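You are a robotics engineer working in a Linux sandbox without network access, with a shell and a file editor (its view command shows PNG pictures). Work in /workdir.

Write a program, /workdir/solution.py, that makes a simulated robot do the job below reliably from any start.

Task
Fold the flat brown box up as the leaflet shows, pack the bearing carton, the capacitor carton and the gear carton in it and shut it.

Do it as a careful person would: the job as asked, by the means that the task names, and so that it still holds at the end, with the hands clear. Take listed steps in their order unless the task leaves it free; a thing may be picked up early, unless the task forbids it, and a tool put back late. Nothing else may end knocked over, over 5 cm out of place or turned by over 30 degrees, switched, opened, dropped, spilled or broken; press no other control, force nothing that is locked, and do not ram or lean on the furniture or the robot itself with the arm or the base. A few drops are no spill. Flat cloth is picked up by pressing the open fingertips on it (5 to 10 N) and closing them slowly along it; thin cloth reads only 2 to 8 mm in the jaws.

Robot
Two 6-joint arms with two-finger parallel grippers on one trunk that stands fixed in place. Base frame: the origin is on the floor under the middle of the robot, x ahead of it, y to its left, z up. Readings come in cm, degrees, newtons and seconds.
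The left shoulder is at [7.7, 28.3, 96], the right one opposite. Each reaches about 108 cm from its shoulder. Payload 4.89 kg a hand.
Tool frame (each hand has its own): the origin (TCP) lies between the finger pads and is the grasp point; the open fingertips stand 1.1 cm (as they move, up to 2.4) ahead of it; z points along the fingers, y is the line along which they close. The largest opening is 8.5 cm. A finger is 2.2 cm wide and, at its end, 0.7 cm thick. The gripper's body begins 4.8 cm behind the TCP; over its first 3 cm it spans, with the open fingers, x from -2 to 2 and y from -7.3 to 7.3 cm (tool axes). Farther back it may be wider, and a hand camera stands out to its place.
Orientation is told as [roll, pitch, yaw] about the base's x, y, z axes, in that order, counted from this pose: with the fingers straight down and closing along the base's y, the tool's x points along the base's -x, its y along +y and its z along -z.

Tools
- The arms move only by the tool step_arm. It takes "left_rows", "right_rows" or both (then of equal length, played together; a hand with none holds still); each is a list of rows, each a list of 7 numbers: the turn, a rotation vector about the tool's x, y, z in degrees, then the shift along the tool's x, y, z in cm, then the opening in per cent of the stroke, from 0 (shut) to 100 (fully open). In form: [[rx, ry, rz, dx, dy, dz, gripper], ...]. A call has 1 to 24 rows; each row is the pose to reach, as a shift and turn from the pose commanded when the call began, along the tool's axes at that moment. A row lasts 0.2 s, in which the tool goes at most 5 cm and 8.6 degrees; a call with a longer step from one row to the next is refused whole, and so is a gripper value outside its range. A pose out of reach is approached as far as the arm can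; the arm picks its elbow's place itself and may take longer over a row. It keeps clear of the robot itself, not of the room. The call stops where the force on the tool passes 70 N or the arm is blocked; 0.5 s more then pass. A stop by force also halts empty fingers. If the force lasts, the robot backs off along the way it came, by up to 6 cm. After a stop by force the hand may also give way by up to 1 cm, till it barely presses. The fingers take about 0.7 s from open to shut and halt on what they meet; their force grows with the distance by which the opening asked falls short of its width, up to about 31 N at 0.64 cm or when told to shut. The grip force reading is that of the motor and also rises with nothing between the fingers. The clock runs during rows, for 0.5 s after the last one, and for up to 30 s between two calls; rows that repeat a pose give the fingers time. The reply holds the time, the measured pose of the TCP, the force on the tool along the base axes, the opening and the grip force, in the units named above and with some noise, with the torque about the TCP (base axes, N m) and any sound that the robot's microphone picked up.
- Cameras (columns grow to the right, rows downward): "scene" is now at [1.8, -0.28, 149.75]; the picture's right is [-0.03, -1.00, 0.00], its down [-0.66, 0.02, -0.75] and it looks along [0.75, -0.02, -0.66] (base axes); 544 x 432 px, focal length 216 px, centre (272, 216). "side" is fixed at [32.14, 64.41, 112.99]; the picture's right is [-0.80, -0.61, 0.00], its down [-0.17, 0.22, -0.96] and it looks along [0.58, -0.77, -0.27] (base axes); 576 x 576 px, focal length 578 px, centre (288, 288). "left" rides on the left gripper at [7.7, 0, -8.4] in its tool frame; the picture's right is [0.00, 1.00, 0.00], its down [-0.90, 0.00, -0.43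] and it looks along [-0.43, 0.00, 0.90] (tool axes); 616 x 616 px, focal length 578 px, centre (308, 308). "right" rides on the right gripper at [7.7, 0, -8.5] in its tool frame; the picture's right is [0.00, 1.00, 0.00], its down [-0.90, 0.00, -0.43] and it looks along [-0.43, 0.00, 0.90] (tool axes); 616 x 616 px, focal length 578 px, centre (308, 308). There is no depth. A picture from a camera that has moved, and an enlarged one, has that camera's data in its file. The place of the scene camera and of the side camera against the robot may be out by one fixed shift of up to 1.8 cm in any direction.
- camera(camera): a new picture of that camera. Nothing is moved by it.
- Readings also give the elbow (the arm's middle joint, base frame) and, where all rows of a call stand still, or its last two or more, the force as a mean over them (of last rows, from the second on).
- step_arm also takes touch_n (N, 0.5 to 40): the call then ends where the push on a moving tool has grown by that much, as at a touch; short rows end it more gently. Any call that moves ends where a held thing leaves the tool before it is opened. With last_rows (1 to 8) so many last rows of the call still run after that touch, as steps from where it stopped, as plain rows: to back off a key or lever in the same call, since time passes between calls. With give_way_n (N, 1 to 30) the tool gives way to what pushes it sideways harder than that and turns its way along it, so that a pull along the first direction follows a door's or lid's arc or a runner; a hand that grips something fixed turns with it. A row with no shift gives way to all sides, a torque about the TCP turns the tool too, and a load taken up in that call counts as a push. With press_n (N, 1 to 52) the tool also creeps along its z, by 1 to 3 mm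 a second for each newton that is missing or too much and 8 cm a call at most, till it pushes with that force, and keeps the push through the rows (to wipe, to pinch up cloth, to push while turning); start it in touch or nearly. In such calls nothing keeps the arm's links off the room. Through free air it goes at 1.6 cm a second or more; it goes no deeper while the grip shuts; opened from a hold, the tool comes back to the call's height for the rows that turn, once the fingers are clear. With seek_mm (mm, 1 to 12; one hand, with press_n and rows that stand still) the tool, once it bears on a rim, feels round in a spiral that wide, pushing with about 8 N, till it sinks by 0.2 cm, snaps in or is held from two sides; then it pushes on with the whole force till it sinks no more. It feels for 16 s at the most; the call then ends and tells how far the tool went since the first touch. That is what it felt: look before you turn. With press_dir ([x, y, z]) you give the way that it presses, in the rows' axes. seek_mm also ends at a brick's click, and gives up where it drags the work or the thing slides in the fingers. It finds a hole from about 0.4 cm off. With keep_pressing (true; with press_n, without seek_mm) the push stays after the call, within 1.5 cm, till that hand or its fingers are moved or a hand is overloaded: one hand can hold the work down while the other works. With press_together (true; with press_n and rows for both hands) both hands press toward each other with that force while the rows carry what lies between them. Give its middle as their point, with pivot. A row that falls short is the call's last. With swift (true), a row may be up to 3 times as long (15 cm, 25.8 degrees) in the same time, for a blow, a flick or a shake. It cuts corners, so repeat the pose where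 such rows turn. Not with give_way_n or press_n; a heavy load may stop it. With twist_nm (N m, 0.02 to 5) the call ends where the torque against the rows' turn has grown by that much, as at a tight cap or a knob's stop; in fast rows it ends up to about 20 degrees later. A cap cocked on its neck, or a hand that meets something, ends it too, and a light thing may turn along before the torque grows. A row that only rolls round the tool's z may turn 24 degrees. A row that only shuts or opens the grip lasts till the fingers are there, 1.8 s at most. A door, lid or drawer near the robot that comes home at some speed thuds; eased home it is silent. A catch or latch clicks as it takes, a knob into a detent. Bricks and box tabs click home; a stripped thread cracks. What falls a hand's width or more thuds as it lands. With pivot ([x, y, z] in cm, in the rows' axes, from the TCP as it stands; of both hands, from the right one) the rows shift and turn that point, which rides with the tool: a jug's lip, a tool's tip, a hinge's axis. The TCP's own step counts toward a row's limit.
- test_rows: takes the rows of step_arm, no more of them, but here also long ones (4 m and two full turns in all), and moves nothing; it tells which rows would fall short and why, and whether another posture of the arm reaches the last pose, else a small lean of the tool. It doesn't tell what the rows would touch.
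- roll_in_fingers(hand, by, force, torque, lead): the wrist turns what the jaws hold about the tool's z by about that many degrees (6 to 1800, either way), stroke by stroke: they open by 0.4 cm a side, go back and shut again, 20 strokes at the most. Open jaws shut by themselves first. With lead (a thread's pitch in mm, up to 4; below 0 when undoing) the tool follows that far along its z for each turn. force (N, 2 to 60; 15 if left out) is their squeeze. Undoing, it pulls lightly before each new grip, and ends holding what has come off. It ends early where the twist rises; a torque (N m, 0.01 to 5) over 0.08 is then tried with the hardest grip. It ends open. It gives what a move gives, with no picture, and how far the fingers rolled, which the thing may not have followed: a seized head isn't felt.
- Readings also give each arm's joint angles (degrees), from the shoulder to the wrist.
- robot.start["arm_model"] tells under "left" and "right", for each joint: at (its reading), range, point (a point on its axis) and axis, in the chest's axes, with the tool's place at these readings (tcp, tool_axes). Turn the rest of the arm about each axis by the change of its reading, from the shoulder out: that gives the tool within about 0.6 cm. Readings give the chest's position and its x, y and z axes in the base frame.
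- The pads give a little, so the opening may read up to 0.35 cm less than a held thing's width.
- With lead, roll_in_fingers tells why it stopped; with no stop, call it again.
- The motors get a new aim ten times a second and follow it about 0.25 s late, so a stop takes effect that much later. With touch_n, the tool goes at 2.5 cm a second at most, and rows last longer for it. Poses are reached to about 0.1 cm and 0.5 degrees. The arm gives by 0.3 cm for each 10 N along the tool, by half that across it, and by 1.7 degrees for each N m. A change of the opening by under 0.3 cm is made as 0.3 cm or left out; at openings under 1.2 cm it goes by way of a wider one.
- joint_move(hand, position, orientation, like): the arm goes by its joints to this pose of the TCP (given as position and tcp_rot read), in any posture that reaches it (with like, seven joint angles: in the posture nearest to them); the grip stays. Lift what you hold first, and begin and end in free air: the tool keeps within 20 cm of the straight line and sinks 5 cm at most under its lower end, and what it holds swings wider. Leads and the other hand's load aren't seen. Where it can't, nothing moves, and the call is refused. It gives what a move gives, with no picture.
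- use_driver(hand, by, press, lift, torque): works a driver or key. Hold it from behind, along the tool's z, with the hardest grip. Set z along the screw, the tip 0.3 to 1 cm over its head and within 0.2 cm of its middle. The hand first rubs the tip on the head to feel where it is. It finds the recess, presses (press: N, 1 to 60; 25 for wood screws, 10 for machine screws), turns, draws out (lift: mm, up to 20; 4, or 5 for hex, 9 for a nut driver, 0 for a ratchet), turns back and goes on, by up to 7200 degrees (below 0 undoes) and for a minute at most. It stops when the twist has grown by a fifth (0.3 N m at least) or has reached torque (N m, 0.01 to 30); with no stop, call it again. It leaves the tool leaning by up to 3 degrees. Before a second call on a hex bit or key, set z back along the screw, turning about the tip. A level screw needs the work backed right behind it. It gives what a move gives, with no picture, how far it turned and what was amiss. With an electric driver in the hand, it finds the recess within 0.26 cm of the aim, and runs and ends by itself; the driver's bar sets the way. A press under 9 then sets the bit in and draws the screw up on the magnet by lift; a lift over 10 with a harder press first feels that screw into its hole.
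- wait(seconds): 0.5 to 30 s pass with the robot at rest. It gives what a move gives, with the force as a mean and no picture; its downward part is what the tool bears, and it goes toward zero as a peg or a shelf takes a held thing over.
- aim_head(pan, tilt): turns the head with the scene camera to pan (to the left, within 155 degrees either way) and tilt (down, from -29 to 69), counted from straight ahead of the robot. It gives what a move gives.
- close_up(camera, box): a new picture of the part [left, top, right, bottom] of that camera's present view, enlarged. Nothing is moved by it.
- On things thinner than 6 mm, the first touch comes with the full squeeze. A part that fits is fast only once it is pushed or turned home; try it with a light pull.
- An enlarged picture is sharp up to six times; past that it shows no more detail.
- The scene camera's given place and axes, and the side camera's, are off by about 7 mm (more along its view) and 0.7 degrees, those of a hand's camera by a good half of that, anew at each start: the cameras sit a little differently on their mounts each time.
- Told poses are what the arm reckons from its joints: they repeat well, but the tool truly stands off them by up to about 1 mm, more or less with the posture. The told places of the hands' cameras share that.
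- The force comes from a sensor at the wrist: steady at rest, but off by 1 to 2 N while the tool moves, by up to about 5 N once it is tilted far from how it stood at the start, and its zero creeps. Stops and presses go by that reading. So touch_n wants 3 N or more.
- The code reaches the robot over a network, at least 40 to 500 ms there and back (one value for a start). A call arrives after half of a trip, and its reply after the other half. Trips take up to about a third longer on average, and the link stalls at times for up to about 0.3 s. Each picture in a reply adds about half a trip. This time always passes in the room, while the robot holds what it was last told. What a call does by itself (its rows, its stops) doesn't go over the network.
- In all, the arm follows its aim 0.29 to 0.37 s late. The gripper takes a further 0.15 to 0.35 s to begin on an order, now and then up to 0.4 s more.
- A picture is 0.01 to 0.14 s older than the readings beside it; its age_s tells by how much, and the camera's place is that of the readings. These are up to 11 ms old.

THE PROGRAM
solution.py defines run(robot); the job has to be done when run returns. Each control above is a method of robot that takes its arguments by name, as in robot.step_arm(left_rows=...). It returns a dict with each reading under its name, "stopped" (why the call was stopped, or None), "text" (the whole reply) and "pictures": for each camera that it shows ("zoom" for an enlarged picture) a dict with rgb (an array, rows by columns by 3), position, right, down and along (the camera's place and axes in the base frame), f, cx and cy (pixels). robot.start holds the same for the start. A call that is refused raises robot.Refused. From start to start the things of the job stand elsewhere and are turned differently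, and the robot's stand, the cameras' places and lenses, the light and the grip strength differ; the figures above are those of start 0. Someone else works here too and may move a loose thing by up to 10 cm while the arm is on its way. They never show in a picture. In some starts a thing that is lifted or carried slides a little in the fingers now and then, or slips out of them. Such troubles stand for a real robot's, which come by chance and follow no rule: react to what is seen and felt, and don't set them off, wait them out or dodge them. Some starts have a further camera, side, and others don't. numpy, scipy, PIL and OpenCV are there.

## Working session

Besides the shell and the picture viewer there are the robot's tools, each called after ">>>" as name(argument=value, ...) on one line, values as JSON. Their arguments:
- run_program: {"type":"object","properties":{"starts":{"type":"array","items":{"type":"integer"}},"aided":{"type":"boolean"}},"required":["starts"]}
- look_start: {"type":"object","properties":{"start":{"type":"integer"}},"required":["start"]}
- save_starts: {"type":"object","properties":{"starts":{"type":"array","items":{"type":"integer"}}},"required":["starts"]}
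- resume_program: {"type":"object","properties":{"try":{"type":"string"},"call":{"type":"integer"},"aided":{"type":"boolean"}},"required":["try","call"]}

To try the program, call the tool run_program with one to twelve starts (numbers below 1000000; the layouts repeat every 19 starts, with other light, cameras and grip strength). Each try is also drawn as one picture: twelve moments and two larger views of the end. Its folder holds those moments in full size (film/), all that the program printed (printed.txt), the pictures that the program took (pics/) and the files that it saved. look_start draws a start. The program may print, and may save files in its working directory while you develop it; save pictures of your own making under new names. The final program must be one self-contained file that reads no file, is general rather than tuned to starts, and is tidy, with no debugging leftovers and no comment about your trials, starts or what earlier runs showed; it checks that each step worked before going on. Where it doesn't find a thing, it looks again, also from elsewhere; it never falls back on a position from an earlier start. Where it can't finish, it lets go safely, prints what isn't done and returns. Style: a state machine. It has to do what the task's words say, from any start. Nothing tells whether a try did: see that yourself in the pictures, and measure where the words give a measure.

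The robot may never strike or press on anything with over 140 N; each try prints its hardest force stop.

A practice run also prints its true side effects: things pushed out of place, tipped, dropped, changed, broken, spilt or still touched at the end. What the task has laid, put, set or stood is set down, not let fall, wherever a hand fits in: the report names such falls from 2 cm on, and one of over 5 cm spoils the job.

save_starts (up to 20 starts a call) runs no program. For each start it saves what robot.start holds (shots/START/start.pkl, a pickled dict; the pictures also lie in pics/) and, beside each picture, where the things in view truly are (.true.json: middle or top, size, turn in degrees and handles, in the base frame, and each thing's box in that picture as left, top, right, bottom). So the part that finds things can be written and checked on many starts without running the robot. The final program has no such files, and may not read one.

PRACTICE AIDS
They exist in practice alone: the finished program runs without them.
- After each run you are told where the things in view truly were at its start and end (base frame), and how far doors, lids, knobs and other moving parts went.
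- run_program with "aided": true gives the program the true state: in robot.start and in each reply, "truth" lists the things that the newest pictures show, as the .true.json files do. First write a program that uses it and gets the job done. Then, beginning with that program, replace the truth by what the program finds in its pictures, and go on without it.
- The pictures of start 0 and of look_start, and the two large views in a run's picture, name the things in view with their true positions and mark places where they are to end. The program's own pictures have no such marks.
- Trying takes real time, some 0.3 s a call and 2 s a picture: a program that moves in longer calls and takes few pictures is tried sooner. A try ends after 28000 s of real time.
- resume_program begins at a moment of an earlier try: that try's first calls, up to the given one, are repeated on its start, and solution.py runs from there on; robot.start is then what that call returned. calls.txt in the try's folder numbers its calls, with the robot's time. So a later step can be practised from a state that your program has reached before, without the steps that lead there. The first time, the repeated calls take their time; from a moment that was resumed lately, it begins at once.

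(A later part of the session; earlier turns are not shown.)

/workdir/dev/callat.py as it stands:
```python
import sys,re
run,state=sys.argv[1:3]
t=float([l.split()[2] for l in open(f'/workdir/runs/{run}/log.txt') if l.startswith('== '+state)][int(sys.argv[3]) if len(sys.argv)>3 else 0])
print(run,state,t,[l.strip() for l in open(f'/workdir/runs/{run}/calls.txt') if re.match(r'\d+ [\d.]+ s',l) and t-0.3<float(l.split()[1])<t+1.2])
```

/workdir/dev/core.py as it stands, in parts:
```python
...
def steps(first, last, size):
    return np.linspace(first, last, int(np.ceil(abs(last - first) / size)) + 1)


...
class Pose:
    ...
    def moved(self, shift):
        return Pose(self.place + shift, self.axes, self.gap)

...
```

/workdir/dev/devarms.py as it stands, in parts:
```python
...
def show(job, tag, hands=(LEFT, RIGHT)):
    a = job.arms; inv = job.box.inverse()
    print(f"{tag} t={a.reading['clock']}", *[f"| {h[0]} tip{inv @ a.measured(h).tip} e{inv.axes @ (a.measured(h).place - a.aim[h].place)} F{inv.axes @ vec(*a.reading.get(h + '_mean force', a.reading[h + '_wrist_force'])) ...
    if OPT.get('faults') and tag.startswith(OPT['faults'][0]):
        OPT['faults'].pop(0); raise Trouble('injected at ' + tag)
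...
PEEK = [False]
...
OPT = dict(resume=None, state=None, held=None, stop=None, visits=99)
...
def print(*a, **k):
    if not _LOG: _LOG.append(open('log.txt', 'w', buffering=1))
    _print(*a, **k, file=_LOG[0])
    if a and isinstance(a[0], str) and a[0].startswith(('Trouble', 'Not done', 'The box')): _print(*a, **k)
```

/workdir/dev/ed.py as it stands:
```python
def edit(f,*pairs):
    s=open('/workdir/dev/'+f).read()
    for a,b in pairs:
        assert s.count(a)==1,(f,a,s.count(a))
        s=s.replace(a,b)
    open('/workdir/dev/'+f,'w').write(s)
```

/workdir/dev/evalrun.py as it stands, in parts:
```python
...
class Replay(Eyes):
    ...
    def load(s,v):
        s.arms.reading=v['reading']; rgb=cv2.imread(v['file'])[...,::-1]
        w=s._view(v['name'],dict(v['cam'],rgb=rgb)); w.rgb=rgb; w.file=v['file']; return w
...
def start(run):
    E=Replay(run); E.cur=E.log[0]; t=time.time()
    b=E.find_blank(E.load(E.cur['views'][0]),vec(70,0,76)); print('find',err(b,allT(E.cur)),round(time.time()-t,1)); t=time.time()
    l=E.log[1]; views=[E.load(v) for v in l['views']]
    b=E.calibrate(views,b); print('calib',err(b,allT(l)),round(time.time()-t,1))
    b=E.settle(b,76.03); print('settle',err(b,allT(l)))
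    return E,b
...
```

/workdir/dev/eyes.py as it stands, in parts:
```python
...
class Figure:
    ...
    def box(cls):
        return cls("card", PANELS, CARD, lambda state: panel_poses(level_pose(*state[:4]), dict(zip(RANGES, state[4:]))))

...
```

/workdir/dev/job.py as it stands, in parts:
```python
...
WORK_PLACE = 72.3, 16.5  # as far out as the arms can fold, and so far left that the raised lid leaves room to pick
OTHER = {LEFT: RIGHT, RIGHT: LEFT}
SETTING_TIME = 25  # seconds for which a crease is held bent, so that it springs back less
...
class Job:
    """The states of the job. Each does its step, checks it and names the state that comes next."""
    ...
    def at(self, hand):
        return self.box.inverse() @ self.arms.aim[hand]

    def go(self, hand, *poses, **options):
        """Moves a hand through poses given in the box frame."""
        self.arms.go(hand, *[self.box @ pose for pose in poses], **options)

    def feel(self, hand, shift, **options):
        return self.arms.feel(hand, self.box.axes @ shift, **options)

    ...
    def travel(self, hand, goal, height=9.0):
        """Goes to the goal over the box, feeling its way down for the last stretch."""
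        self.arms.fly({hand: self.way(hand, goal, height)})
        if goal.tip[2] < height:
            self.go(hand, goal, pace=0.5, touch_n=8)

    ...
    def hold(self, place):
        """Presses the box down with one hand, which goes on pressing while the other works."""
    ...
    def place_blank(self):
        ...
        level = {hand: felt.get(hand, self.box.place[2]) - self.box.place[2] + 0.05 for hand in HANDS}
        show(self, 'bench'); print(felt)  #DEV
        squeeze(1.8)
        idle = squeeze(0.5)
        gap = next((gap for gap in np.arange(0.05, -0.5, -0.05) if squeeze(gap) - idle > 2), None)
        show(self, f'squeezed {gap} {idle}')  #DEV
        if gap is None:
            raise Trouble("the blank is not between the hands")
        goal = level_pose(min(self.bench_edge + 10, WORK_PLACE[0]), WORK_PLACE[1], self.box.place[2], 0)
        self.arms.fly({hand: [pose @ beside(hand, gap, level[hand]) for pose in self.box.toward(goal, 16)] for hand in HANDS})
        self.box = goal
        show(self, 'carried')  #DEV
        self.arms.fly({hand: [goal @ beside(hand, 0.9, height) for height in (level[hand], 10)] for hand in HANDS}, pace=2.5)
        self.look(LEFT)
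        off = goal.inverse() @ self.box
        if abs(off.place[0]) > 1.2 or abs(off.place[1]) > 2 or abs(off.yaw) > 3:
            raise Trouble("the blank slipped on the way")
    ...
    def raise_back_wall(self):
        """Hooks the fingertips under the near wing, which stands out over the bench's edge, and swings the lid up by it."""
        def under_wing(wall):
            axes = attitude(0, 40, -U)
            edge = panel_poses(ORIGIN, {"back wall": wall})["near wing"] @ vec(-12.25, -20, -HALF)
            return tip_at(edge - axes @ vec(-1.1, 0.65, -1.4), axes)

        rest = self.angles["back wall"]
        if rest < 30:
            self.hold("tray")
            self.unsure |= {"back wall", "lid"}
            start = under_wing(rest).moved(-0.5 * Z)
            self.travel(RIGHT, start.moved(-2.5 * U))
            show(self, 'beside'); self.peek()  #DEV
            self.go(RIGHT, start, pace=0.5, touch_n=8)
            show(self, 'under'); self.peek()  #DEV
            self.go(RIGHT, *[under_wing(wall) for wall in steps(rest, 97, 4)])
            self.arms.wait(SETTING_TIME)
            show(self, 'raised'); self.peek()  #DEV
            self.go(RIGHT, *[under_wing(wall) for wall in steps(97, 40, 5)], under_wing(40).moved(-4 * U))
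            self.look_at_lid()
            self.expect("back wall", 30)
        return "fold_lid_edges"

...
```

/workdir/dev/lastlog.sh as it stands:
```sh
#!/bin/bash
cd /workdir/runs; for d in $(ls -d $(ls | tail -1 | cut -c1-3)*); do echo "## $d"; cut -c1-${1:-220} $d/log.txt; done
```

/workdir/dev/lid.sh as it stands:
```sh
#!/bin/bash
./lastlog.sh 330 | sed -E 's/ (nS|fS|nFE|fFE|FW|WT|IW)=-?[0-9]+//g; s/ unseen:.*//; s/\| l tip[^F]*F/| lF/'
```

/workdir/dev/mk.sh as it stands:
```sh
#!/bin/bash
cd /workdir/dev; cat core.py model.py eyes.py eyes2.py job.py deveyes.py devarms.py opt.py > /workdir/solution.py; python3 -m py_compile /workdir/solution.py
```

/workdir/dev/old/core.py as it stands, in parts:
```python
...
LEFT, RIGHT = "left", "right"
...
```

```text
truly, at the start (base frame, cm): flat brown box middle [76.6, 14.7, 76.1], turned 175.0 degrees; bearing carton middle [97.2, 15.8, 77.2], turned -76.0 degrees; flat brown box inside top [76.6, 14.6, 76.3], turned 175.0 degrees; capacitor carton middle [97.7, 5.0, 77.3], turned -100.0 degrees; gear carton middle [97.0, -8.2, 77.1], turned -103.0 degrees; flat brown box right front ear middle [66.6, 26.5, 76.1], turned to -0.0 degrees (shut 90.0, open 0.0); flat brown box right side middle [65.6, 15.8, 76.1], turned to 0.0 degrees (shut 90.0, open 0.0); flat brown box inner wall middle [78.1, 30.7, 76.1], turned to 0.0 degrees (shut 90.0, open 0.0); flat brown box right lid wing middle [64.6, -5.2, 76.1], turned to 0.0 degrees (shut 90.0, open 0.0); flat brown box wall top middle [77.8, 28.0, 76.1], turned to -0.0 degrees (shut 90.0, open 0.0); flat brown box front wall middle [77.6, 25.3, 76.1], turned to -0.0 degrees (shut 90.0, open 0.0); flat brown box lid flap middle [73.7, -15.3, 76.1], turned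 to 0.0 degrees (shut 90.0, open 0.0); flat brown box lid middle [74.6, -5.8, 76.1], turned to 0.0 degrees (shut 90.0, open 0.0); flat brown box right back ear middle [64.6, 5.3, 76.1], turned to 0.0 degrees (shut 90.0, open 0.0); flat brown box left front ear middle [88.6, 24.4, 76.1], turned to -0.0 degrees (shut 90.0, open 0.0); flat brown box back wall middle [75.6, 4.2, 76.1], turned to -0.0 degrees (shut 90.0, open 0.0)
truly, at the end (base frame, cm): flat brown box middle [72.9, 15.6, 76.1], turned -179.0 degrees; bearing carton middle [68.1, 15.2, 77.5], turned -88.0 degrees; flat brown box inside top [72.9, 15.4, 76.3], turned -179.0 degrees; capacitor carton middle [73.1, 15.4, 77.6], turned -88.0 degrees; gear carton middle [78.1, 15.5, 77.4], turned -88.0 degrees; flat brown box wall top middle [72.7, 23.4, 81.0], turned to 88.4 degrees (shut 90.0, open 0.0); flat brown box right front ear middle [66.9, 23.3, 78.6], turned to 89.6 degrees (shut 90.0, open 0.0); flat brown box front wall middle [72.7, 23.7, 78.6], turned to 89.4 degrees (shut 90.0, open 0.0); flat brown box inner wall middle [72.7, 23.0, 78.6], turned to 90.7 degrees (shut 90.0, open 0.0); flat brown box lid flap middle [72.7, 22.6, 79.0], turned to 86.8 degrees (shut 90.0, open 0.0); flat brown box left front ear middle [78.5, 23.5, 78.6], turned to 89.6 degrees (shut 90.0, open 0.0); flat brown box lid middle [72.9, 14.8, 80.9], turned to 92.8 degrees (shut 90.0, open 0.0); flat brown box right lid wing middle [64.6, 14.9, 79.1], turned to 87.7 degrees (shut 90.0, open 0.0); flat brown box right side middle [64.2, 15.3, 78.6], turned to 89.2 degrees (shut 90.0, open 0.0); flat brown box left lid wing middle [81.2, 15.4, 79.1], turned to 87.7 degrees (shut 90.0, open 0.0); flat brown box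 left side middle [81.6, 15.8, 78.6], turned to 89.2 degrees (shut 90.0, open 0.0)
truly, parts that move: flat brown box right front ear turns from 90 (shut) to 0 (open) degrees: -0 at the start, -27.9 to 164.9 on the way, 89.6 at the end; flat brown box right side turns from 90 (shut) to 0 (open) degrees: 0 at the start, 0 to 146.7 on the way, 89.2 at the end; flat brown box inner wall turns from 90 (shut) to 0 (open) degrees: 0 at the start, 0 to 122.7 on the way, 90.7 at the end; flat brown box right lid wing turns from 90 (shut) to 0 (open) degrees: 0 at the start, -0.1 to 144.2 on the way, 87.7 at the end; flat brown box wall top turns from 90 (shut) to 0 (open) degrees: -0 at the start, -0 to 91.1 on the way, 88.4 at the end; flat brown box front wall turns from 90 (shut) to 0 (open) degrees: -0 at the start, -0 to 90.6 on the way, 89.4 at the end; flat brown box lid flap turns from 90 (shut) to 0 (open) degrees: 0 at the start, 0 to 109.4 on the way, 86.8 at the end; flat brown box lid turns from 90 (shut) to 0 (open) degrees: 0 at the start, -8.9 to 92.8 on the way, 92.8 at the end
Trouble with picking the cartons: the capacitor carton is not in the jaws.
The box is folded, packed and shut.

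start 339: the program ran to its end; ended at 856 s after 310 calls; force stops 0; side effects: none; picture: runs/071_start339/film.png
truly, at the start (base frame, cm): flat brown box middle [71.5, 12.0, 76.1], turned -164.0 degrees; bearing carton middle [94.5, 17.0, 77.2], turned -91.0 degrees; flat brown box inside top [71.5, 11.8, 76.3], turned -164.0 degrees; capacitor carton middle [92.7, 9.7, 77.3], turned -95.0 degrees; gear carton middle [95.0, -7.2, 77.1], turned -84.0 degrees; flat brown box right lid wing middle [67.7, -10.9, 76.1], turned to 0.0 degrees (shut 90.0, open 0.0); flat brown box lid flap middle [79.9, -17.0, 76.1], turned to 0.0 degrees (shut 90.0, open 0.0); flat brown box lid middle [77.3, -7.8, 76.1], turned to 0.0 degrees (shut 90.0, open 0.0); flat brown box right back ear middle [63.8, -1.2, 76.1], turned to 0.0 degrees (shut 90.0, open 0.0); flat brown box back wall middle [74.5, 1.8, 76.1], turned to -0.0 degrees (shut 90.0, open 0.0); flat brown box left lid wing middle [87.0, -5.3, 76.1], turned to 0.0 degrees (shut 90.0, open 0.0); flat brown box right side middle [60.9, 8.9, 76.1], turned to 0.0 degrees (shut 90.0, open 0.0); flat brown box inner wall middle [67.0, 27.4, 76.1], turned to 0.0 degrees (shut 90.0, open 0.0); flat brown box wall top middle [67.8, 24.8, 76.1], turned to -0.0 degrees (shut 90.0, open 0.0); flat brown box left back ear middle [85.0, 5.0, 76.1], turned to 0.0 degrees (shut 90.0, open 0.0); flat brown box right front ear middle [57.9, 19.2, 76.1], turned to -0.0 degrees (shut 90.0, open 0.0)
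truly, at the end (base frame, cm): flat brown box middle [68.2, 16.0, 76.1], turned -178.0 degrees; bearing carton middle [63.3, 15.5, 77.5], turned -88.0 degrees; flat brown box inside top [68.2, 15.8, 76.3], turned -178.0 degrees; capacitor carton middle [68.4, 15.8, 77.6], turned -88.0 degrees; gear carton middle [73.5, 15.8, 77.4], turned -88.0 degrees; flat brown box wall top middle [68.0, 23.9, 81.0], turned to 89.3 degrees (shut 90.0, open 0.0); flat brown box right front ear middle [62.3, 23.7, 78.6], turned to 89.6 degrees (shut 90.0, open 0.0); flat brown box front wall middle [68.0, 24.2, 78.6], turned to 89.4 degrees (shut 90.0, open 0.0); flat brown box inner wall middle [68.0, 23.5, 78.6], turned to 89.9 degrees (shut 90.0, open 0.0); flat brown box lid flap middle [68.1, 23.0, 78.7], turned to 86.4 degrees (shut 90.0, open 0.0); flat brown box left front ear middle [73.8, 24.0, 78.6], turned to 89.6 degrees (shut 90.0, open 0.0); flat brown box lid middle [68.3, 15.3, 80.8], turned to 93.3 degrees (shut 90.0, open 0.0); flat brown box right side middle [59.6, 15.8, 78.6], turned to 89.4 degrees (shut 90.0, open 0.0); flat brown box right lid wing middle [60.0, 15.4, 79.0], turned to 87.7 degrees (shut 90.0, open 0.0); flat brown box left lid wing middle [76.5, 15.8, 79.0], turned to 87.7 degrees (shut 90.0, open 0.0); flat brown box left side middle [76.9, 16.2, 78.6], turned to 89.4 degrees (shut 90.0, open 0.0)
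truly, parts that move: flat brown box right lid wing turns from 90 (shut) to 0 (open) degrees: 0 at the start, -0.2 to 144.4 on the way, 87.7 at the end; flat brown box lid flap turns from 90 (shut) to 0 (open) degrees: 0 at the start, 0 to 110.2 on the way, 86.4 at the end; flat brown box lid turns from 90 (shut) to 0 (open) degrees: 0 at the start, -10.2 to 93.3 on the way, 93.3 at the end; flat brown box right back ear turns from 90 (shut) to 0 (open) degrees: 0 at the start, -29.4 to 165.9 on the way, 89.7 at the end; flat brown box back wall turns from 90 (shut) to 0 (open) degrees: -0 at the start, -1.7 to 90.6 on the way, 87.7 at the end; flat brown box left lid wing turns from 90 (shut) to 0 (open) degrees: 0 at the start, 0 to 145 on the way, 87.7 at the end; flat brown box right side turns from 90 (shut) to 0 (open) degrees: 0 at the start, 0 to 147 on the way, 89.4 at the end; flat brown box inner wall turns from 90 (shut) to 0 (open) degrees: 0 at the start, 0 to 117.5 on the way, 89.9 at the end
Trouble with picking the cartons: the capacitor carton is not in the jaws.
The box is folded, packed and shut.

start 340: the program ran to its end; ended at 899 s after 326 calls; force stops 0; side effects: none; picture: runs/071_start340/film.png
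truly, at the start (base frame, cm): flat brown box middle [78.0, 9.3, 76.1], turned -178.0 degrees; bearing carton middle [100.4, 14.9, 77.2], turned -76.0 degrees; flat brown box inside top [78.0, 9.2, 76.3], turned -178.0 degrees; capacitor carton middle [97.8, 7.2, 77.3], turned -109.0 degrees; gear carton middle [100.7, -3.8, 77.1], turned -71.0 degrees; flat brown box right lid wing middle [68.6, -11.9, 76.1], turned to 0.0 degrees (shut 90.0, open 0.0); flat brown box lid flap middle [79.0, -20.9, 76.1], turned to 0.0 degrees (shut 90.0, open 0.0); flat brown box lid middle [78.7, -11.3, 76.1], turned to 0.0 degrees (shut 90.0, open 0.0); flat brown box right back ear middle [67.3, -1.5, 76.1], turned to 0.0 degrees (shut 90.0, open 0.0); flat brown box back wall middle [78.4, -1.2, 76.1], turned to -0.0 degrees (shut 90.0, open 0.0); flat brown box left lid wing middle [88.7, -11.3, 76.1], turned to 0.0 degrees (shut 90.0, open 0.0); flat brown box right front ear middle [66.7, 19.7, 76.1], turned to -0.0 degrees (shut 90.0, open 0.0); flat brown box right side middle [67.0, 9.0, 76.1], turned to 0.0 degrees (shut 90.0, open 0.0); flat brown box left back ear middle [89.4, -0.8, 76.1], turned to 0.0 degrees (shut 90.0, open 0.0); flat brown box inner wall middle [77.5, 25.3, 76.1], turned to 0.0 degrees (shut 90.0, open 0.0); flat brown box wall top middle [77.6, 22.6, 76.1], turned to -0.0 degrees (shut 90.0, open 0.0)
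truly, at the end (base frame, cm): flat brown box middle [72.9, 15.9, 76.1], turned -178.0 degrees; bearing carton middle [68.2, 15.6, 77.5], turned -88.0 degrees; flat brown box inside top [72.9, 15.7, 76.3], turned -178.0 degrees; capacitor carton middle [73.2, 15.7, 77.6], turned -88.0 degrees; gear carton middle [78.0, 15.9, 77.4], turned -88.0 degrees; flat brown box wall top middle [72.7, 23.8, 81.0], turned to 89.1 degrees (shut 90.0, open 0.0); flat brown box right front ear middle [66.9, 23.6, 78.6], turned to 89.6 degrees (shut 90.0, open 0.0); flat brown box front wall middle [72.7, 24.1, 78.6], turned to 89.4 degrees (shut 90.0, open 0.0); flat brown box inner wall middle [72.7, 23.4, 78.6], turned to 90.0 degrees (shut 90.0, open 0.0); flat brown box lid flap middle [72.7, 22.9, 78.9], turned to 86.7 degrees (shut 90.0, open 0.0); flat brown box left front ear middle [78.4, 23.9, 78.6], turned to 89.6 degrees (shut 90.0, open 0.0); flat brown box lid middle [72.9, 15.2, 80.9], turned to 92.9 degrees (shut 90.0, open 0.0); flat brown box right lid wing middle [64.6, 15.3, 79.0], turned to 87.7 degrees (shut 90.0, open 0.0); flat brown box right side middle [64.2, 15.7, 78.6], turned to 89.3 degrees (shut 90.0, open 0.0); flat brown box left lid wing middle [81.2, 15.7, 79.0], turned to 87.7 degrees (shut 90.0, open 0.0); flat brown box left side middle [81.6, 16.1, 78.6], turned to 89.3 degrees (shut 90.0, open 0.0)
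truly, parts that move: flat brown box right lid wing turns from 90 (shut) to 0 (open) degrees: 0 at the start, 0 to 144.6 on the way, 87.7 at the end; flat brown box lid flap turns from 90 (shut) to 0 (open) degrees: 0 at the start, 0 to 109.7 on the way, 86.7 at the end; flat brown box lid turns from 90 (shut) to 0 (open) degrees: 0 at the start, -10.5 to 92.9 on the way, 92.9 at the end; flat brown box right back ear turns from 90 (shut) to 0 (open) degrees: 0 at the start, -27.9 to 165.4 on the way, 89.8 at the end; flat brown box back wall turns from 90 (shut) to 0 (open) degrees: -0 at the start, -1.5 to 90.6 on the way, 87.5 at the end; flat brown box left lid wing turns from 90 (shut) to 0 (open) degrees: 0 at the start, -0.1 to 144.6 on the way, 87.7 at the end; flat brown box right front ear turns from 90 (shut) to 0 (open) degrees: -0 at the start, -27.9 to 164 on the way, 89.6 at the end; flat brown box right side turns from 90 (shut) to 0 (open) degrees: 0 at the start, 0 to 146.7 on the way, 89.3 at the end
Trouble with picking the cartons: the gear carton is not in the jaws.
Trouble with putting the cartons in: the left arm was stopped (stopped in row 8 (left hand): the held thing left the tool; the commanded pose is now the measured one).
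The box is folded, packed and shut.

start 341: the program ran to its end; ended at 830 s after 301 calls; force stops 0; side effects: none; picture: runs/071_start341/film.png
truly, at the start (base frame, cm): flat brown box middle [68.5, -8.1, 76.1], turned -174.0 degrees; bearing carton middle [84.8, 6.1, 77.2], turned -98.0 degrees; flat brown box inside top [68.5, -8.2, 76.3], turned -174.0 degrees; capacitor carton middle [86.0, -7.2, 77.3], turned -88.0 degrees; gear carton middle [85.3, -15.0, 77.1], turned -90.0 degrees; flat brown box right lid wing middle [60.8, -30.0, 76.1], turned to 0.0 degrees (shut 90.0, open 0.0); flat brown box right back ear middle [58.7, -19.7, 76.1], turned to 0.0 degrees (shut 90.0, open 0.0); flat brown box lid flap middle [71.8, -38.1, 76.1], turned to 0.0 degrees (shut 90.0, open 0.0); flat brown box lid middle [70.8, -28.6, 76.1], turned to 0.0 degrees (shut 90.0, open 0.0); flat brown box back wall middle [69.7, -18.6, 76.1], turned to -0.0 degrees (shut 90.0, open 0.0); flat brown box inner wall middle [66.8, 7.8, 76.1], turned to 0.0 degrees (shut 90.0, open 0.0); flat brown box right front ear middle [56.4, 1.4, 76.1], turned to -0.0 degrees (shut 90.0, open 0.0); flat brown box right side middle [57.5, -9.3, 76.1], turned to 0.0 degrees (shut 90.0, open 0.0); flat brown box wall top middle [67.1, 5.2, 76.1], turned to -0.0 degrees (shut 90.0, open 0.0); flat brown box left lid wing middle [80.8, -27.8, 76.1], turned to 0.0 degrees (shut 90.0, open 0.0); flat brown box front wall middle [67.4, 2.4, 76.1], turned to -0.0 degrees (shut 90.0, open 0.0)
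truly, at the end (base frame, cm): flat brown box middle [58.9, 15.9, 76.1], turned -180.0 degrees; bearing carton middle [54.1, 15.6, 77.5], turned -90.0 degrees; flat brown box inside top [58.9, 15.7, 76.3], turned -180.0 degrees; capacitor carton middle [59.1, 15.6, 77.6], turned -90.0 degrees; gear carton middle [64.0, 15.7, 77.4], turned -90.0 degrees; flat brown box wall top middle [58.9, 23.7, 81.0], turned to 88.4 degrees (shut 90.0, open 0.0); flat brown box right front ear middle [53.1, 23.7, 78.6], turned to 89.6 degrees (shut 90.0, open 0.0); flat brown box front wall middle [58.9, 24.1, 78.6], turned to 89.4 degrees (shut 90.0, open 0.0); flat brown box inner wall middle [58.9, 23.3, 78.6], turned to 90.7 degrees (shut 90.0, open 0.0); flat brown box lid flap middle [58.9, 22.9, 78.8], turned to 87.0 degrees (shut 90.0, open 0.0); flat brown box left front ear middle [64.6, 23.8, 78.6], turned to 89.6 degrees (shut 90.0, open 0.0); flat brown box lid middle [58.9, 15.2, 80.8], turned to 92.8 degrees (shut 90.0, open 0.0); flat brown box right lid wing middle [50.6, 15.4, 79.0], turned to 87.7 degrees (shut 90.0, open 0.0); flat brown box right side middle [50.2, 15.8, 78.6], turned to 89.3 degrees (shut 90.0, open 0.0); new white capacitor middle [78.1, 53.7, 76.9], turned -70.0 degrees; flat brown box left lid wing middle [67.2, 15.5, 79.0], turned to 87.7 degrees (shut 90.0, open 0.0)
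truly, parts that move: flat brown box right lid wing turns from 90 (shut) to 0 (open) degrees: 0 at the start, -0.2 to 144.9 on the way, 87.7 at the end; flat brown box right back ear turns from 90 (shut) to 0 (open) degrees: 0 at the start, -31.3 to 165.2 on the way, 91.8 at the end; flat brown box lid flap turns from 90 (shut) to 0 (open) degrees: 0 at the start, 0 to 109.9 on the way, 87 at the end; flat brown box lid turns from 90 (shut) to 0 (open) degrees: 0 at the start, -10.6 to 92.8 on the way, 92.8 at the end; flat brown box back wall turns from 90 (shut) to 0 (open) degrees: -0 at the start, -1.2 to 90.6 on the way, 88 at the end; flat brown box inner wall turns from 90 (shut) to 0 (open) degrees: 0 at the start, 0 to 122.8 on the way, 90.7 at the end; flat brown box right front ear turns from 90 (shut) to 0 (open) degrees: -0 at the start, -31.3 to 163.3 on the way, 89.6 at the end; flat brown box right side turns from 90 (shut) to 0 (open) degrees: 0 at the start, 0 to 147.4 on the way, 89.3 at the end
The box is folded, packed and shut.
```

```bash
cd /workdir/dev && cp job.py old/job_071.py; cd ../runs; for s in 330 335 336 338 339 340; do echo "## $s"; grep -v '^ *plan' 071_start$s/log.txt | grep -B5 -A5 Trouble | cut -c1-190 | grep -v '^ *carry'; done; echo; grep -h NOTE 071_*/log.txt | sed -E 's/NOTE [0-9.]+//; s/[0-9]+(\.[0-9]+)?/N/g' | cut -c1-150 | sort | uniq -c
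```

```text
## 330
     carton#32 gear m0.89 q1.00 [87.25 -6.66 76.03] 2 [4.  5.2 2.2]
gripped t=691.3 | l tip[ 23.46 -23.09   0.72] e[ 0.14 -0.06  0.06] F[-1.15 -0.31  1.43] g5.24
== put_carton_in 691.3
   NOTE 693.9 ['stopped in row 9 (left hand): the held thing left the tool; the commanded pose is now the measured one']
Trouble with putting the cartons in: the left arm was stopped (stopped in row 9 (left hand): the held thing left the tool; the commanded pose is now the measured one).
== recover 693.9
     look#33 [63.53 15.75 76.06] 1.5  q0.30 0.32 bw=37 lid=0 flap=61  7.3s
== find_carton 702.9
     carton#34 gear m0.89 q1.00 [85.3  -4.9  76.04] 2 [4.  5.2 2.2]
== pick_carton 712.7
## 335
     carton#32 gear m0.87 q1.00 [87.71 -4.94 76.03] -7 [4.  5.2 2.2]
gripped t=758.1 | l tip[ 23.56 -22.01   0.63] e[-0.07 -0.    0.01] F[ 0.05  0.78 -0.05] g5.21
== put_carton_in 758.1
   NOTE 764.3 ['stopped in row 7 (left hand): the held thing left the tool; the commanded pose is now the measured one']
Trouble with putting the cartons in: the left arm was stopped (stopped in row 7 (left hand): the held thing left the tool; the commanded pose is now the measured one).
== recover 764.3
     look#33 [63.23 15.97 76.04] 2.6  q0.29 0.32 bw=34 lid=2 flap=61  6.9s
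== find_carton 773.6
     carton#34 gear m0.54 q0.54 NONE
     carton#35 gear m0.92 q1.00 [75.81 14.59 76.03] 1 [4.  5.2 2.2]
## 336
     carton#20 capacitor m0.89 q1.00 [98.17 -4.77 76.07] 7 [3.4 5.8 2.6]
     carton#21 gear m0.80 q1.00 [100.33 -16.5   76.09] -12 [4.  5.2 2.2]
== pick_carton 644.8
   NOTE 649.6 ['left hand out of reach, approached as far as the arm can: row 6 (row 6: joint 3 at its end (1 is at the shoulder); short by 1.5 cm and 2.0 degrees)']
     carton#22 bearing m0.90 q1.00 [99.25  7.62 76.09] -20 [4.4 4.4 2.4]
Trouble with picking the cartons: the left arm was stopped (stopped in row 9 (left hand): the force on the tool changed by as much as was asked; the commanded pose now lies on the row's line
== recover 660.3
     look#23 [73.2  15.78 76.1 ] 1.3  q0.29 0.31 bw=35 lid=2 flap=60  7.0s
== find_carton 670.4
     carton#24 bearing m0.89 q1.00 [103.11  13.47  76.12] -18 [4.4 4.4 2.4]
     carton#25 capacitor m0.93 q1.00 [98.17 -4.74 76.07] 7 [3.4 5.8 2.6]
## 338
     carton#26 gear m0.93 q1.00 [96.92 -8.2  76.09] -13 [4.  5.2 2.2]
== pick_carton 685.2
   NOTE 689.8 ['left hand out of reach, approached as far as the arm can: row 5 (row 5: joint 3 at its end (1 is at the shoulder); short by 1.0 cm and 1.0 degrees)']
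     carton#27 capacitor m0.91 q1.00 [97.73  4.97 76.04] -10 [3.4 5.8 2.6]
gripped t=702.2 | l tip[ 24.83 -11.38   0.52] e[-0.02  0.05  0.02] F[ 0.28  1.01 -0.7 ] g4.64
Trouble with picking the cartons: the capacitor carton is not in the jaws.
== recover 702.2
     look#28 [72.91 15.68 76.1 ] 1.5  q0.31 0.33 bw=35 lid=0 flap=61  7.2s
== find_carton 713.4
     carton#29 capacitor m0.88 q0.96 [99.88 14.06 76.09] -12 [3.4 5.8 2.6]
     carton#30 gear m0.94 q1.00 [96.92 -8.19 76.09] -13 [4.  5.2 2.2]
## 339
     carton#26 gear m0.93 q1.00 [94.88 -7.25 76.04] 5 [4.  5.2 2.2]
== pick_carton 667.5
   NOTE 671.6 ['left hand out of reach, approached as far as the arm can: row 5 (row 5: joint 3 at its end (1 is at the shoulder); short by 1.1 cm and 1.0 degrees)']
     carton#27 capacitor m0.91 q1.00 [92.77  9.76 76.02] -6 [3.4 5.8 2.6]
gripped t=683.3 | l tip[24.49 -6.9   0.3 ] e[-0.01  0.06  0.02] F[-0.07  1.08 -0.04] g4.56
Trouble with picking the cartons: the capacitor carton is not in the jaws.
== recover 683.3
     look#28 [68.22 16.07 76.06] 1.6  q0.32 0.35 bw=35 lid=2 flap=62  6.0s
== find_carton 692.8
     carton#29 capacitor m0.97 q1.00 [86.93  7.14 76.06] 2 [3.4 5.8 2.6]
     carton#30 gear m0.94 q1.00 [94.88 -7.28 76.04] 5 [4.  5.2 2.2]
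## 340
== find_carton 709.2
     carton#31 gear m0.93 q1.00 [100.59  -3.74  76.05] 18 [4.  5.2 2.2]
== pick_carton 712.6
     carton#32 gear m0.91 q1.00 [100.56  -3.77  76.04] 18 [4.  5.2 2.2]
gripped t=732.1 | r tip[ 27.56 -20.5    0.78] e[-0.05 -0.05  0.04] F[ 0.23  0.18 -0.79] g4.0
Trouble with picking the cartons: the gear carton is not in the jaws.
== recover 732.1
     look#33 [72.86 16.12 76.05] 1.8  q0.33 0.36 bw=31 lid=5 flap=60  6.3s
== find_carton 741.8
     carton#34 gear m0.92 q1.00 [94.71  2.34 76.03] 19 [4.  5.2 2.2]
== pick_carton 750.6
--
     carton#35 gear m0.91 q1.00 [94.68  2.37 76.02] 19 [4.  5.2 2.2]
gripped t=766.2 | l tip[ 21.54 -14.44   0.71] e[-0.06 -0.05 -0.04] F[ 0.04  0.55 -0.19] g5.2
== put_carton_in 766.2
   NOTE 768.8 ['stopped in row 8 (left hand): the held thing left the tool; the commanded pose is now the measured one']
Trouble with putting the cartons in: the left arm was stopped (stopped in row 8 (left hand): the held thing left the tool; the commanded pose is now the measured one).
== recover 768.8
     look#36 [72.84 16.11 76.05] 1.8  q0.33 0.36 bw=32 lid=3 flap=61  5.9s
== find_carton 778.0
     carton#37 gear m0.92 q1.00 [93.57  1.97 76.03] 19 [4.  5.2 2.2]
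== pick_carton 786.3

     12     ['heard: click, click']
     25     ['left hand out of reach, approached as far as the arm can: row N (row N: joint N at its end (N is at the shoulder); short by N cm and N degrees)'
      6     ['right hand out of reach, approached as far as the arm can: row N (row N: joint N at its end (N is at the shoulder); short by N cm and N degrees)
      5     ['stopped in row N (left hand): the held thing left the tool; the commanded pose is now the measured one']
```

```bash
cd /workdir/runs; for f in 071_*/log.txt; do awk -v f=$f '/^==/{s=$2} /NOTE/ && /out of reach/{match($0,/short by [0-9.]+ cm and [0-9.]+/); print substr(f,10,3), s, $3, substr($0,RSTART,RLENGTH)}' $f; done; echo; for f in 071_*/log.txt; do echo "$(echo $f | cut -c10-12) $(sed -n '/== raise_back_wall/,/== find_carton/p' $f | grep look# | sed -E 's/.*q[0-9.]+ ([0-9.]+) /q\1 /; s/ +[0-9.]+s$//; s/ (ns|fs|nfe|ffe|nbe|fbe|fw|iw)=[-0-9]+//g' | tr '\n' '|') $(sed -n '/== shut_lid/,$p' $f | grep look# | tail -1 | sed -E 's/.*q[0-9.]+ ([0-9.]+) /q\1 /')"; done
```

```text
330 pick_carton ['left short by 1.2 cm and 1.0
330 pick_carton ['left short by 2.5 cm and 3.0
330 pick_carton ['left short by 0.9 cm and 1.0
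330 pick_carton ['left short by 1.1 cm and 1.0
331 pick_carton ['left short by 1.6 cm and 2.0
331 pick_carton ['left short by 1.6 cm and 2.0
331 pick_carton ['left short by 2.3 cm and 4.0
333 pick_carton ['left short by 1.2 cm and 1.0
333 pick_carton ['right short by 2.2 cm and 1.0
333 pick_carton ['right short by 1.2 cm and 0.0
334 pick_carton ['left short by 1.3 cm and 1.0
334 pick_carton ['left short by 1.1 cm and 0.0
335 pick_carton ['left short by 1.1 cm and 1.0
335 pick_carton ['left short by 1.7 cm and 2.0
336 pick_carton ['left short by 1.5 cm and 2.0
336 pick_carton ['right short by 0.7 cm and 0.0
337 pick_carton ['left short by 2.1 cm and 8.0
337 pick_carton ['left short by 1.3 cm and 1.0
337 pick_carton ['right short by 1.9 cm and 1.0
338 pick_carton ['left short by 1.1 cm and 1.0
338 pick_carton ['left short by 1.0 cm and 1.0
338 pick_carton ['left short by 1.8 cm and 2.0
338 pick_carton ['right short by 2.2 cm and 1.0
339 pick_carton ['left short by 3.0 cm and 3.0
339 pick_carton ['left short by 1.1 cm and 1.0
339 pick_carton ['right short by 0.8 cm and 0.0
340 pick_carton ['left short by 1.5 cm and 1.0
340 pick_carton ['left short by 1.6 cm and 2.0
340 pick_carton ['left short by 1.6 cm and 2.0
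340 pick_carton ['left short by 1.9 cm and 3.0
341 pick_carton ['left short by 1.9 cm and 1.0

330 q0.40 bw=42 lid=1|q0.40 bw=37 lid=1 nwg=86|q0.40 bw=37 lid=1 fwg=89|q0.39 bw=37 lid=1 flap=60| q0.36 lid=95 nwg=110 fwg=65  4.8s
331 q0.40 bw=42 lid=1|q0.40 bw=39 lid=-1 nwg=88|q0.40 bw=37 lid=0 fwg=89|q0.39 bw=35 lid=1 flap=60| q0.38 lid=94 nwg=107 fwg=65  6.2s
332 q0.40 bw=41 lid=2|q0.39 bw=40 lid=-1 nwg=87|q0.38 bw=38 lid=-1 fwg=87|q0.37 bw=34 lid=1 flap=61| q0.40 lid=93 nwg=110 fwg=65  5.3s
333 q0.38 bw=41 lid=2|q0.40 bw=37 lid=1 nwg=86|q0.39 bw=35 lid=2 fwg=88|q0.38 bw=36 lid=1 flap=60| q0.36 lid=94 nwg=92 fwg=64  5.6s
334 q0.37 bw=42 lid=1|q0.38 bw=38 lid=2 nwg=86|q0.38 bw=36 lid=2 fwg=87|q0.34 bw=37 lid=1 flap=61| q0.33 lid=93 nwg=70 fwg=65  5.0s
335 q0.39 bw=41 lid=1|q0.39 bw=36 lid=2 nwg=86|q0.39 bw=37 lid=1 fwg=87|q0.38 bw=34 lid=2 flap=61| q0.39 lid=94 nwg=86 fwg=64  6.1s
336 q0.38 bw=42 lid=-0|q0.39 bw=38 lid=-1 nwg=85|q0.38 bw=36 lid=1 fwg=88|q0.37 bw=36 lid=1 flap=61| q0.35 lid=94 nwg=68 fwg=64  6.0s
337 q0.38 bw=42 lid=1|q0.39 bw=37 lid=1 nwg=87|q0.38 bw=35 lid=1 fwg=87|q0.34 bw=34 lid=2 flap=62| q0.38 lid=93 nwg=110 fwg=66  5.8s
338 q0.39 bw=42 lid=0|q0.40 bw=37 lid=1 nwg=87|q0.39 bw=39 lid=0 fwg=88|q0.38 bw=35 lid=1 flap=60| q0.37 lid=93 nwg=107 fwg=66  5.7s
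339 q0.39 bw=41 lid=1|q0.38 bw=37 lid=2 nwg=94|q0.37 bw=37 lid=2 fwg=87|q0.39 bw=37 lid=1 flap=62| q0.38 lid=94 nwg=110 fwg=66  6.0s
340 q0.39 bw=42 lid=1|q0.40 bw=40 lid=-1 nwg=90|q0.41 bw=36 lid=1 fwg=86|q0.40 bw=36 lid=1 flap=62| q0.35 lid=94 nwg=70 fwg=65  6.0s
341 q0.41 bw=42 lid=1|q0.41 bw=39 lid=-0 nwg=86|q0.41 bw=36 lid=1 fwg=87|q0.38 bw=36 lid=1 flap=62| q0.32 lid=93 nwg=83 fwg=64  5.7s
```

```bash
cd /workdir/runs; python3 - <<'E'
import pickle,glob,re,numpy as np
for d in sorted(glob.glob('071_*')):
    S=pickle.load(open(d+'/states.pkl','rb'))['states']
    g=lambda n:[s for s in S if s['state']==n][0]['job']
    a,b=g('fold_sides'),g('raise_back_wall')
    yaw=lambda p:np.degrees(np.arctan2(p[2][1,0],p[2][0,0]))
    e=round((a['bench_edge']-43)/5)*5+43
    w=b['box'][1]+b['box'][2]@np.array([-11.35,-20.6,0])
    u=[l for l in open(d+'/log.txt') if l.startswith('under')][0]
    print(d[-3:],f"edge est {a['bench_edge']-e:+.2f} placed {a['box'][1][0]-e:.2f} yaw {yaw(a['box']):+.1f} later {b['box'][1][0]-e:.2f} yaw {yaw(b['box']):+.1f} clearance {e-w[0]:.2f}", u.split('|')[2][3:].strip())
E
```

```text
330 edge est -0.04 placed 9.94 yaw +0.1 later 10.44 yaw +1.4 clearance 0.40 tip[-12.26 -20.66  -2.26] e[-0.07 -0.01  0.02] F[-1.96  1.75  0.  ] g0.0
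331 edge est -0.17 placed 10.13 yaw -0.4 later 10.59 yaw +0.6 clearance 0.53 tip[-12.09 -20.57  -2.35] e[ 0.09  0.09 -0.08] F[-1.7   0.02 -1.3 ] g0.0
332 edge est +0.16 placed 10.12 yaw -0.1 later 10.42 yaw +1.4 clearance 0.42 tip[-12.12 -20.73  -2.28] e[ 0.08 -0.08  0.  ] F[-1.68  0.64  0.1 ] g0.0
333 edge est +0.12 placed 10.28 yaw -0.3 later 10.81 yaw +0.9 clearance 0.22 tip[-12.09 -20.74  -2.34] e[ 0.1  -0.09 -0.06] F[ 0.07 -2.3   0.2 ] g0.0
334 edge est -0.08 placed 10.00 yaw -0.0 later 10.41 yaw +0.9 clearance 0.61 tip[-12.18 -20.71  -2.31] e[ 0.02 -0.06 -0.03] F[-0.61 -0.69  0.6 ] g0.0
335 edge est -0.26 placed 9.65 yaw +0.1 later 10.09 yaw +1.6 clearance 0.67 tip[-12.1  -20.81  -2.21] e[ 0.1  -0.15  0.07] F[-0.97  1.03 -0.1 ] g0.0
336 edge est +0.05 placed 9.52 yaw -0.3 later 9.99 yaw +1.5 clearance 0.83 tip[-12.25 -20.59  -2.39] e[-0.04  0.05 -0.1 ] F[ 0.12  0.7  -0.4 ] g0.0
337 edge est -0.00 placed 9.91 yaw +0.0 later 10.28 yaw +0.5 clearance 0.89 tip[-12.16 -20.71  -2.2 ] e[ 0.03 -0.05  0.08] F[-2.61 -0.88  0.1 ] g0.0
338 edge est -0.31 placed 9.30 yaw +0.0 later 9.66 yaw +1.6 clearance 1.13 tip[-12.14 -20.62  -2.41] e[ 0.04  0.03 -0.14] F[-1.32 -0.86 -1.1 ] g0.0
339 edge est -0.28 placed 9.77 yaw +0.0 later 10.04 yaw +1.4 clearance 0.79 tip[-12.16 -20.7   -2.28] e[ 0.04 -0.07  0.01] F[ 0.66 -1.52  1.1 ] g0.0
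340 edge est +0.06 placed 9.32 yaw -0.0 later 9.70 yaw +1.3 clearance 1.19 tip[-12.21 -20.63  -2.25] e[-0.01  0.02  0.03] F[ 0.39 -0.31 -1.1 ] g0.0
341 edge est +0.07 placed 10.31 yaw -0.2 later 10.82 yaw +0.1 clearance 0.48 tip[-12.18 -20.51  -2.27] e[0.02 0.14 0.01] F[ 1.2 -0.7  1.5] g0.0
```

```bash
cd /workdir/dev && python3 - <<'E'
from ed import edit
edit('job.py',
('''            start = under_wing(rest).moved(-0.5 * Z)
            self.travel(RIGHT, start.moved(-2.5 * U))
            show(self, 'beside'); self.peek()  #DEV
            self.go(RIGHT, start, pace=0.5, touch_n=8)
            show(self, 'under'); self.peek()  #DEV
            self.go(RIGHT, *[under_wing(wall) for wall in steps(rest, 97, 4)])
''','''            self.travel(RIGHT, under_wing(rest).moved(-0.5 * Z - 2.5 * U))
            show(self, 'beside'); self.peek()  #DEV
            if self.feel(RIGHT, 2.5 * U, force=6, pace=0.3):  # the bench's edge may be met first
                self.go(RIGHT, self.at(RIGHT).moved(-0.2 * U))
            show(self, 'under'); self.peek()  #DEV
            self.go(RIGHT, self.at(RIGHT).moved(2 * Z), *[under_wing(wall) for wall in steps(rest + 9, 97, 4)], pace=1.0)
'''),
("min(self.bench_edge + 10, WORK_PLACE[0])","min(self.bench_edge + FROM_EDGE, WORK_PLACE[0])"),
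("OTHER = {LEFT","FROM_EDGE = 9.3  # the box's floor lies on the bench, while its near side and near wing stand out over the edge\nOTHER = {LEFT"),
)
E
python3 callat.py 071_start333 raise_back_wall
cat > opt.py <<'E'
OPT.update(resume='071_start333', state='raise_back_wall', visits=1); PEEK[:]='scene',(0,-10,6)
_rb = Job.raise_back_wall
def _shifted(self):
    self.hold("tray")
    self.box = self.box.moved(0.75 * U)
    return _rb(self)
Job.raise_back_wall = _shifted
E
./mk.sh
```

```text
071_start333 raise_back_wall 380.2 ['145 380.2 s step_arm', '146 380.3 s close_up', '147 380.4 s camera']
```

>>> resume_program(try="071_start333", call=147, aided=true)

```text
start 333: the program ran to its end; ended at 441 s after 19 calls; force stops 0; side effects: spares box is still touched; picture: runs/072_start333/film.png
truly, at the start (base frame, cm): flat brown box middle [74.0, -9.6, 76.1], turned 178.0 degrees; bearing carton middle [94.3, 5.6, 77.2], turned -88.0 degrees; flat brown box inside top [74.0, -9.8, 76.3], turned 178.0 degrees; capacitor carton middle [95.1, -5.0, 77.3], turned -83.0 degrees; gear carton middle [95.2, -17.7, 77.1], turned -84.0 degrees; flat brown box lid flap middle [72.8, -39.8, 76.1], turned to 0.0 degrees (shut 90.0, open 0.0); flat brown box right lid wing middle [63.1, -30.1, 76.1], turned to 0.0 degrees (shut 90.0, open 0.0); flat brown box lid middle [73.2, -30.2, 76.1], turned to 0.0 degrees (shut 90.0, open 0.0); flat brown box left lid wing middle [83.2, -30.9, 76.1], turned to 0.0 degrees (shut 90.0, open 0.0); flat brown box right back ear middle [62.6, -19.7, 76.1], turned to 0.0 degrees (shut 90.0, open 0.0); flat brown box back wall middle [73.6, -20.2, 76.1], turned to -0.0 degrees (shut 90.0, open 0.0); flat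 brown box right front ear middle [63.4, 1.6, 76.1], turned to -0.0 degrees (shut 90.0, open 0.0); flat brown box inner wall middle [74.7, 6.4, 76.1], turned to 0.0 degrees (shut 90.0, open 0.0); flat brown box wall top middle [74.6, 3.7, 76.1], turned to -0.0 degrees (shut 90.0, open 0.0); flat brown box left back ear middle [84.6, -20.6, 76.1], turned to 0.0 degrees (shut 90.0, open 0.0); flat brown box front wall middle [74.5, 1.0, 76.1], turned to -0.0 degrees (shut 90.0, open 0.0)
truly, at the end (base frame, cm): flat brown box middle [68.9, 16.0, 76.1], turned -179.0 degrees; bearing carton middle [94.3, 5.6, 77.2], turned -88.0 degrees; flat brown box inside top [68.9, 15.9, 76.3], turned -179.0 degrees; capacitor carton middle [95.1, -5.0, 77.3], turned -83.0 degrees; gear carton middle [95.2, -17.7, 77.1], turned -84.0 degrees; flat brown box inner wall middle [68.8, 23.5, 78.7], turned to 99.7 degrees (shut 90.0, open 0.0); flat brown box wall top middle [68.8, 23.9, 81.0], turned to 79.3 degrees (shut 90.0, open 0.0); flat brown box front wall middle [68.8, 24.2, 78.6], turned to 89.5 degrees (shut 90.0, open 0.0); flat brown box left side middle [77.6, 16.2, 78.6], turned to 88.8 degrees (shut 90.0, open 0.0); flat brown box right side middle [60.2, 15.9, 78.6], turned to 88.8 degrees (shut 90.0, open 0.0); flat brown box left front ear middle [74.6, 24.0, 78.6], turned to 89.6 degrees (shut 90.0, open 0.0); flat brown box right front ear middle [63.0, 23.8, 78.6], turned to 89.6 degrees (shut 90.0, open 0.0); flat brown box left back ear middle [75.1, 8.4, 78.6], turned to 91.5 degrees (shut 90.0, open 0.0); flat brown box right back ear middle [63.1, 8.2, 78.6], turned to 91.5 degrees (shut 90.0, open 0.0); flat brown box back wall middle [69.1, 6.1, 77.8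], turned to 42.5 degrees (shut 90.0, open 0.0); flat brown box lid flap middle [69.4, -8.4, 91.1], turned to 0.0 degrees (shut 90.0, open 0.0)
truly, parts that move: flat brown box lid flap turns from 90 (shut) to 0 (open) degrees: 0 at the start, 0 to 0 on the way, 0 at the end; flat brown box right lid wing turns from 90 (shut) to 0 (open) degrees: 0 at the start, 0 to 6 on the way, 1.5 at the end; flat brown box lid turns from 90 (shut) to 0 (open) degrees: 0 at the start, -0.3 to 0.2 on the way, -0.1 at the end; flat brown box left lid wing turns from 90 (shut) to 0 (open) degrees: 0 at the start, 0 to 0.3 on the way, 0.3 at the end; flat brown box right back ear turns from 90 (shut) to 0 (open) degrees: 0 at the start, -27.9 to 164.4 on the way, 91.5 at the end; flat brown box back wall turns from 90 (shut) to 0 (open) degrees: -0 at the start, -1.4 to 90.6 on the way, 42.5 at the end; flat brown box right front ear turns from 90 (shut) to 0 (open) degrees: -0 at the start, -27.9 to 165.6 on the way, 89.6 at the end; flat brown box inner wall turns from 90 (shut) to 0 (open) degrees: 0 at the start, 0 to 125.4 on the way, 99.7 at the end
```

```bash
cd /workdir/dev && ./lid.sh | cut -c1-220
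```

```text
## 072_start333
resumed raise_back_wall 380.2 380.4
== raise_back_wall 380.4
beside t=397.6 | lF[-7.81 -0.88 30.  ] g0.0 | r tip[-14.56 -20.77  -2.35] e[ 0.13 -0.13 -0.07] F[ 0.96 -2.61  1.2 ] g0.0
     >  box[-0.76  0.08  0.  ] yaw 1.0 tilt 0 nBE=92 fBE=92
under t=401.1 | lF[-6.12 -1.01 29.4 ] g0.0 | r tip[-12.88 -20.73  -2.34] e[ 0.01 -0.08 -0.06] F[ 0.66 -2.71  0.8 ] g0.0
     >  box[-0.76  0.08  0.  ] yaw 1.0 tilt 0 nBE=92 fBE=92
raised t=433.3 | lF[-2.81 -0.76 28.98] g0.0 | r tip[-12.32  -7.55  10.07] e[-0.13 -0.05 -0.08] F[ 0.96 -4.68  0.74] g0.0
     >  box[-0.66  0.08  0.  ] yaw 1.0 tilt 0 nBE=92 fBE=92 BW=91 nW=6
     look#0 [68.94 15.92 76.1 ] 1.3 err[ 0.04 -0.08  0.1 ] 0.17 q0.35 0.38 bw=42/42 lid=1 nfe=96/90  3.0s
== fold_lid_edges 440.4
```

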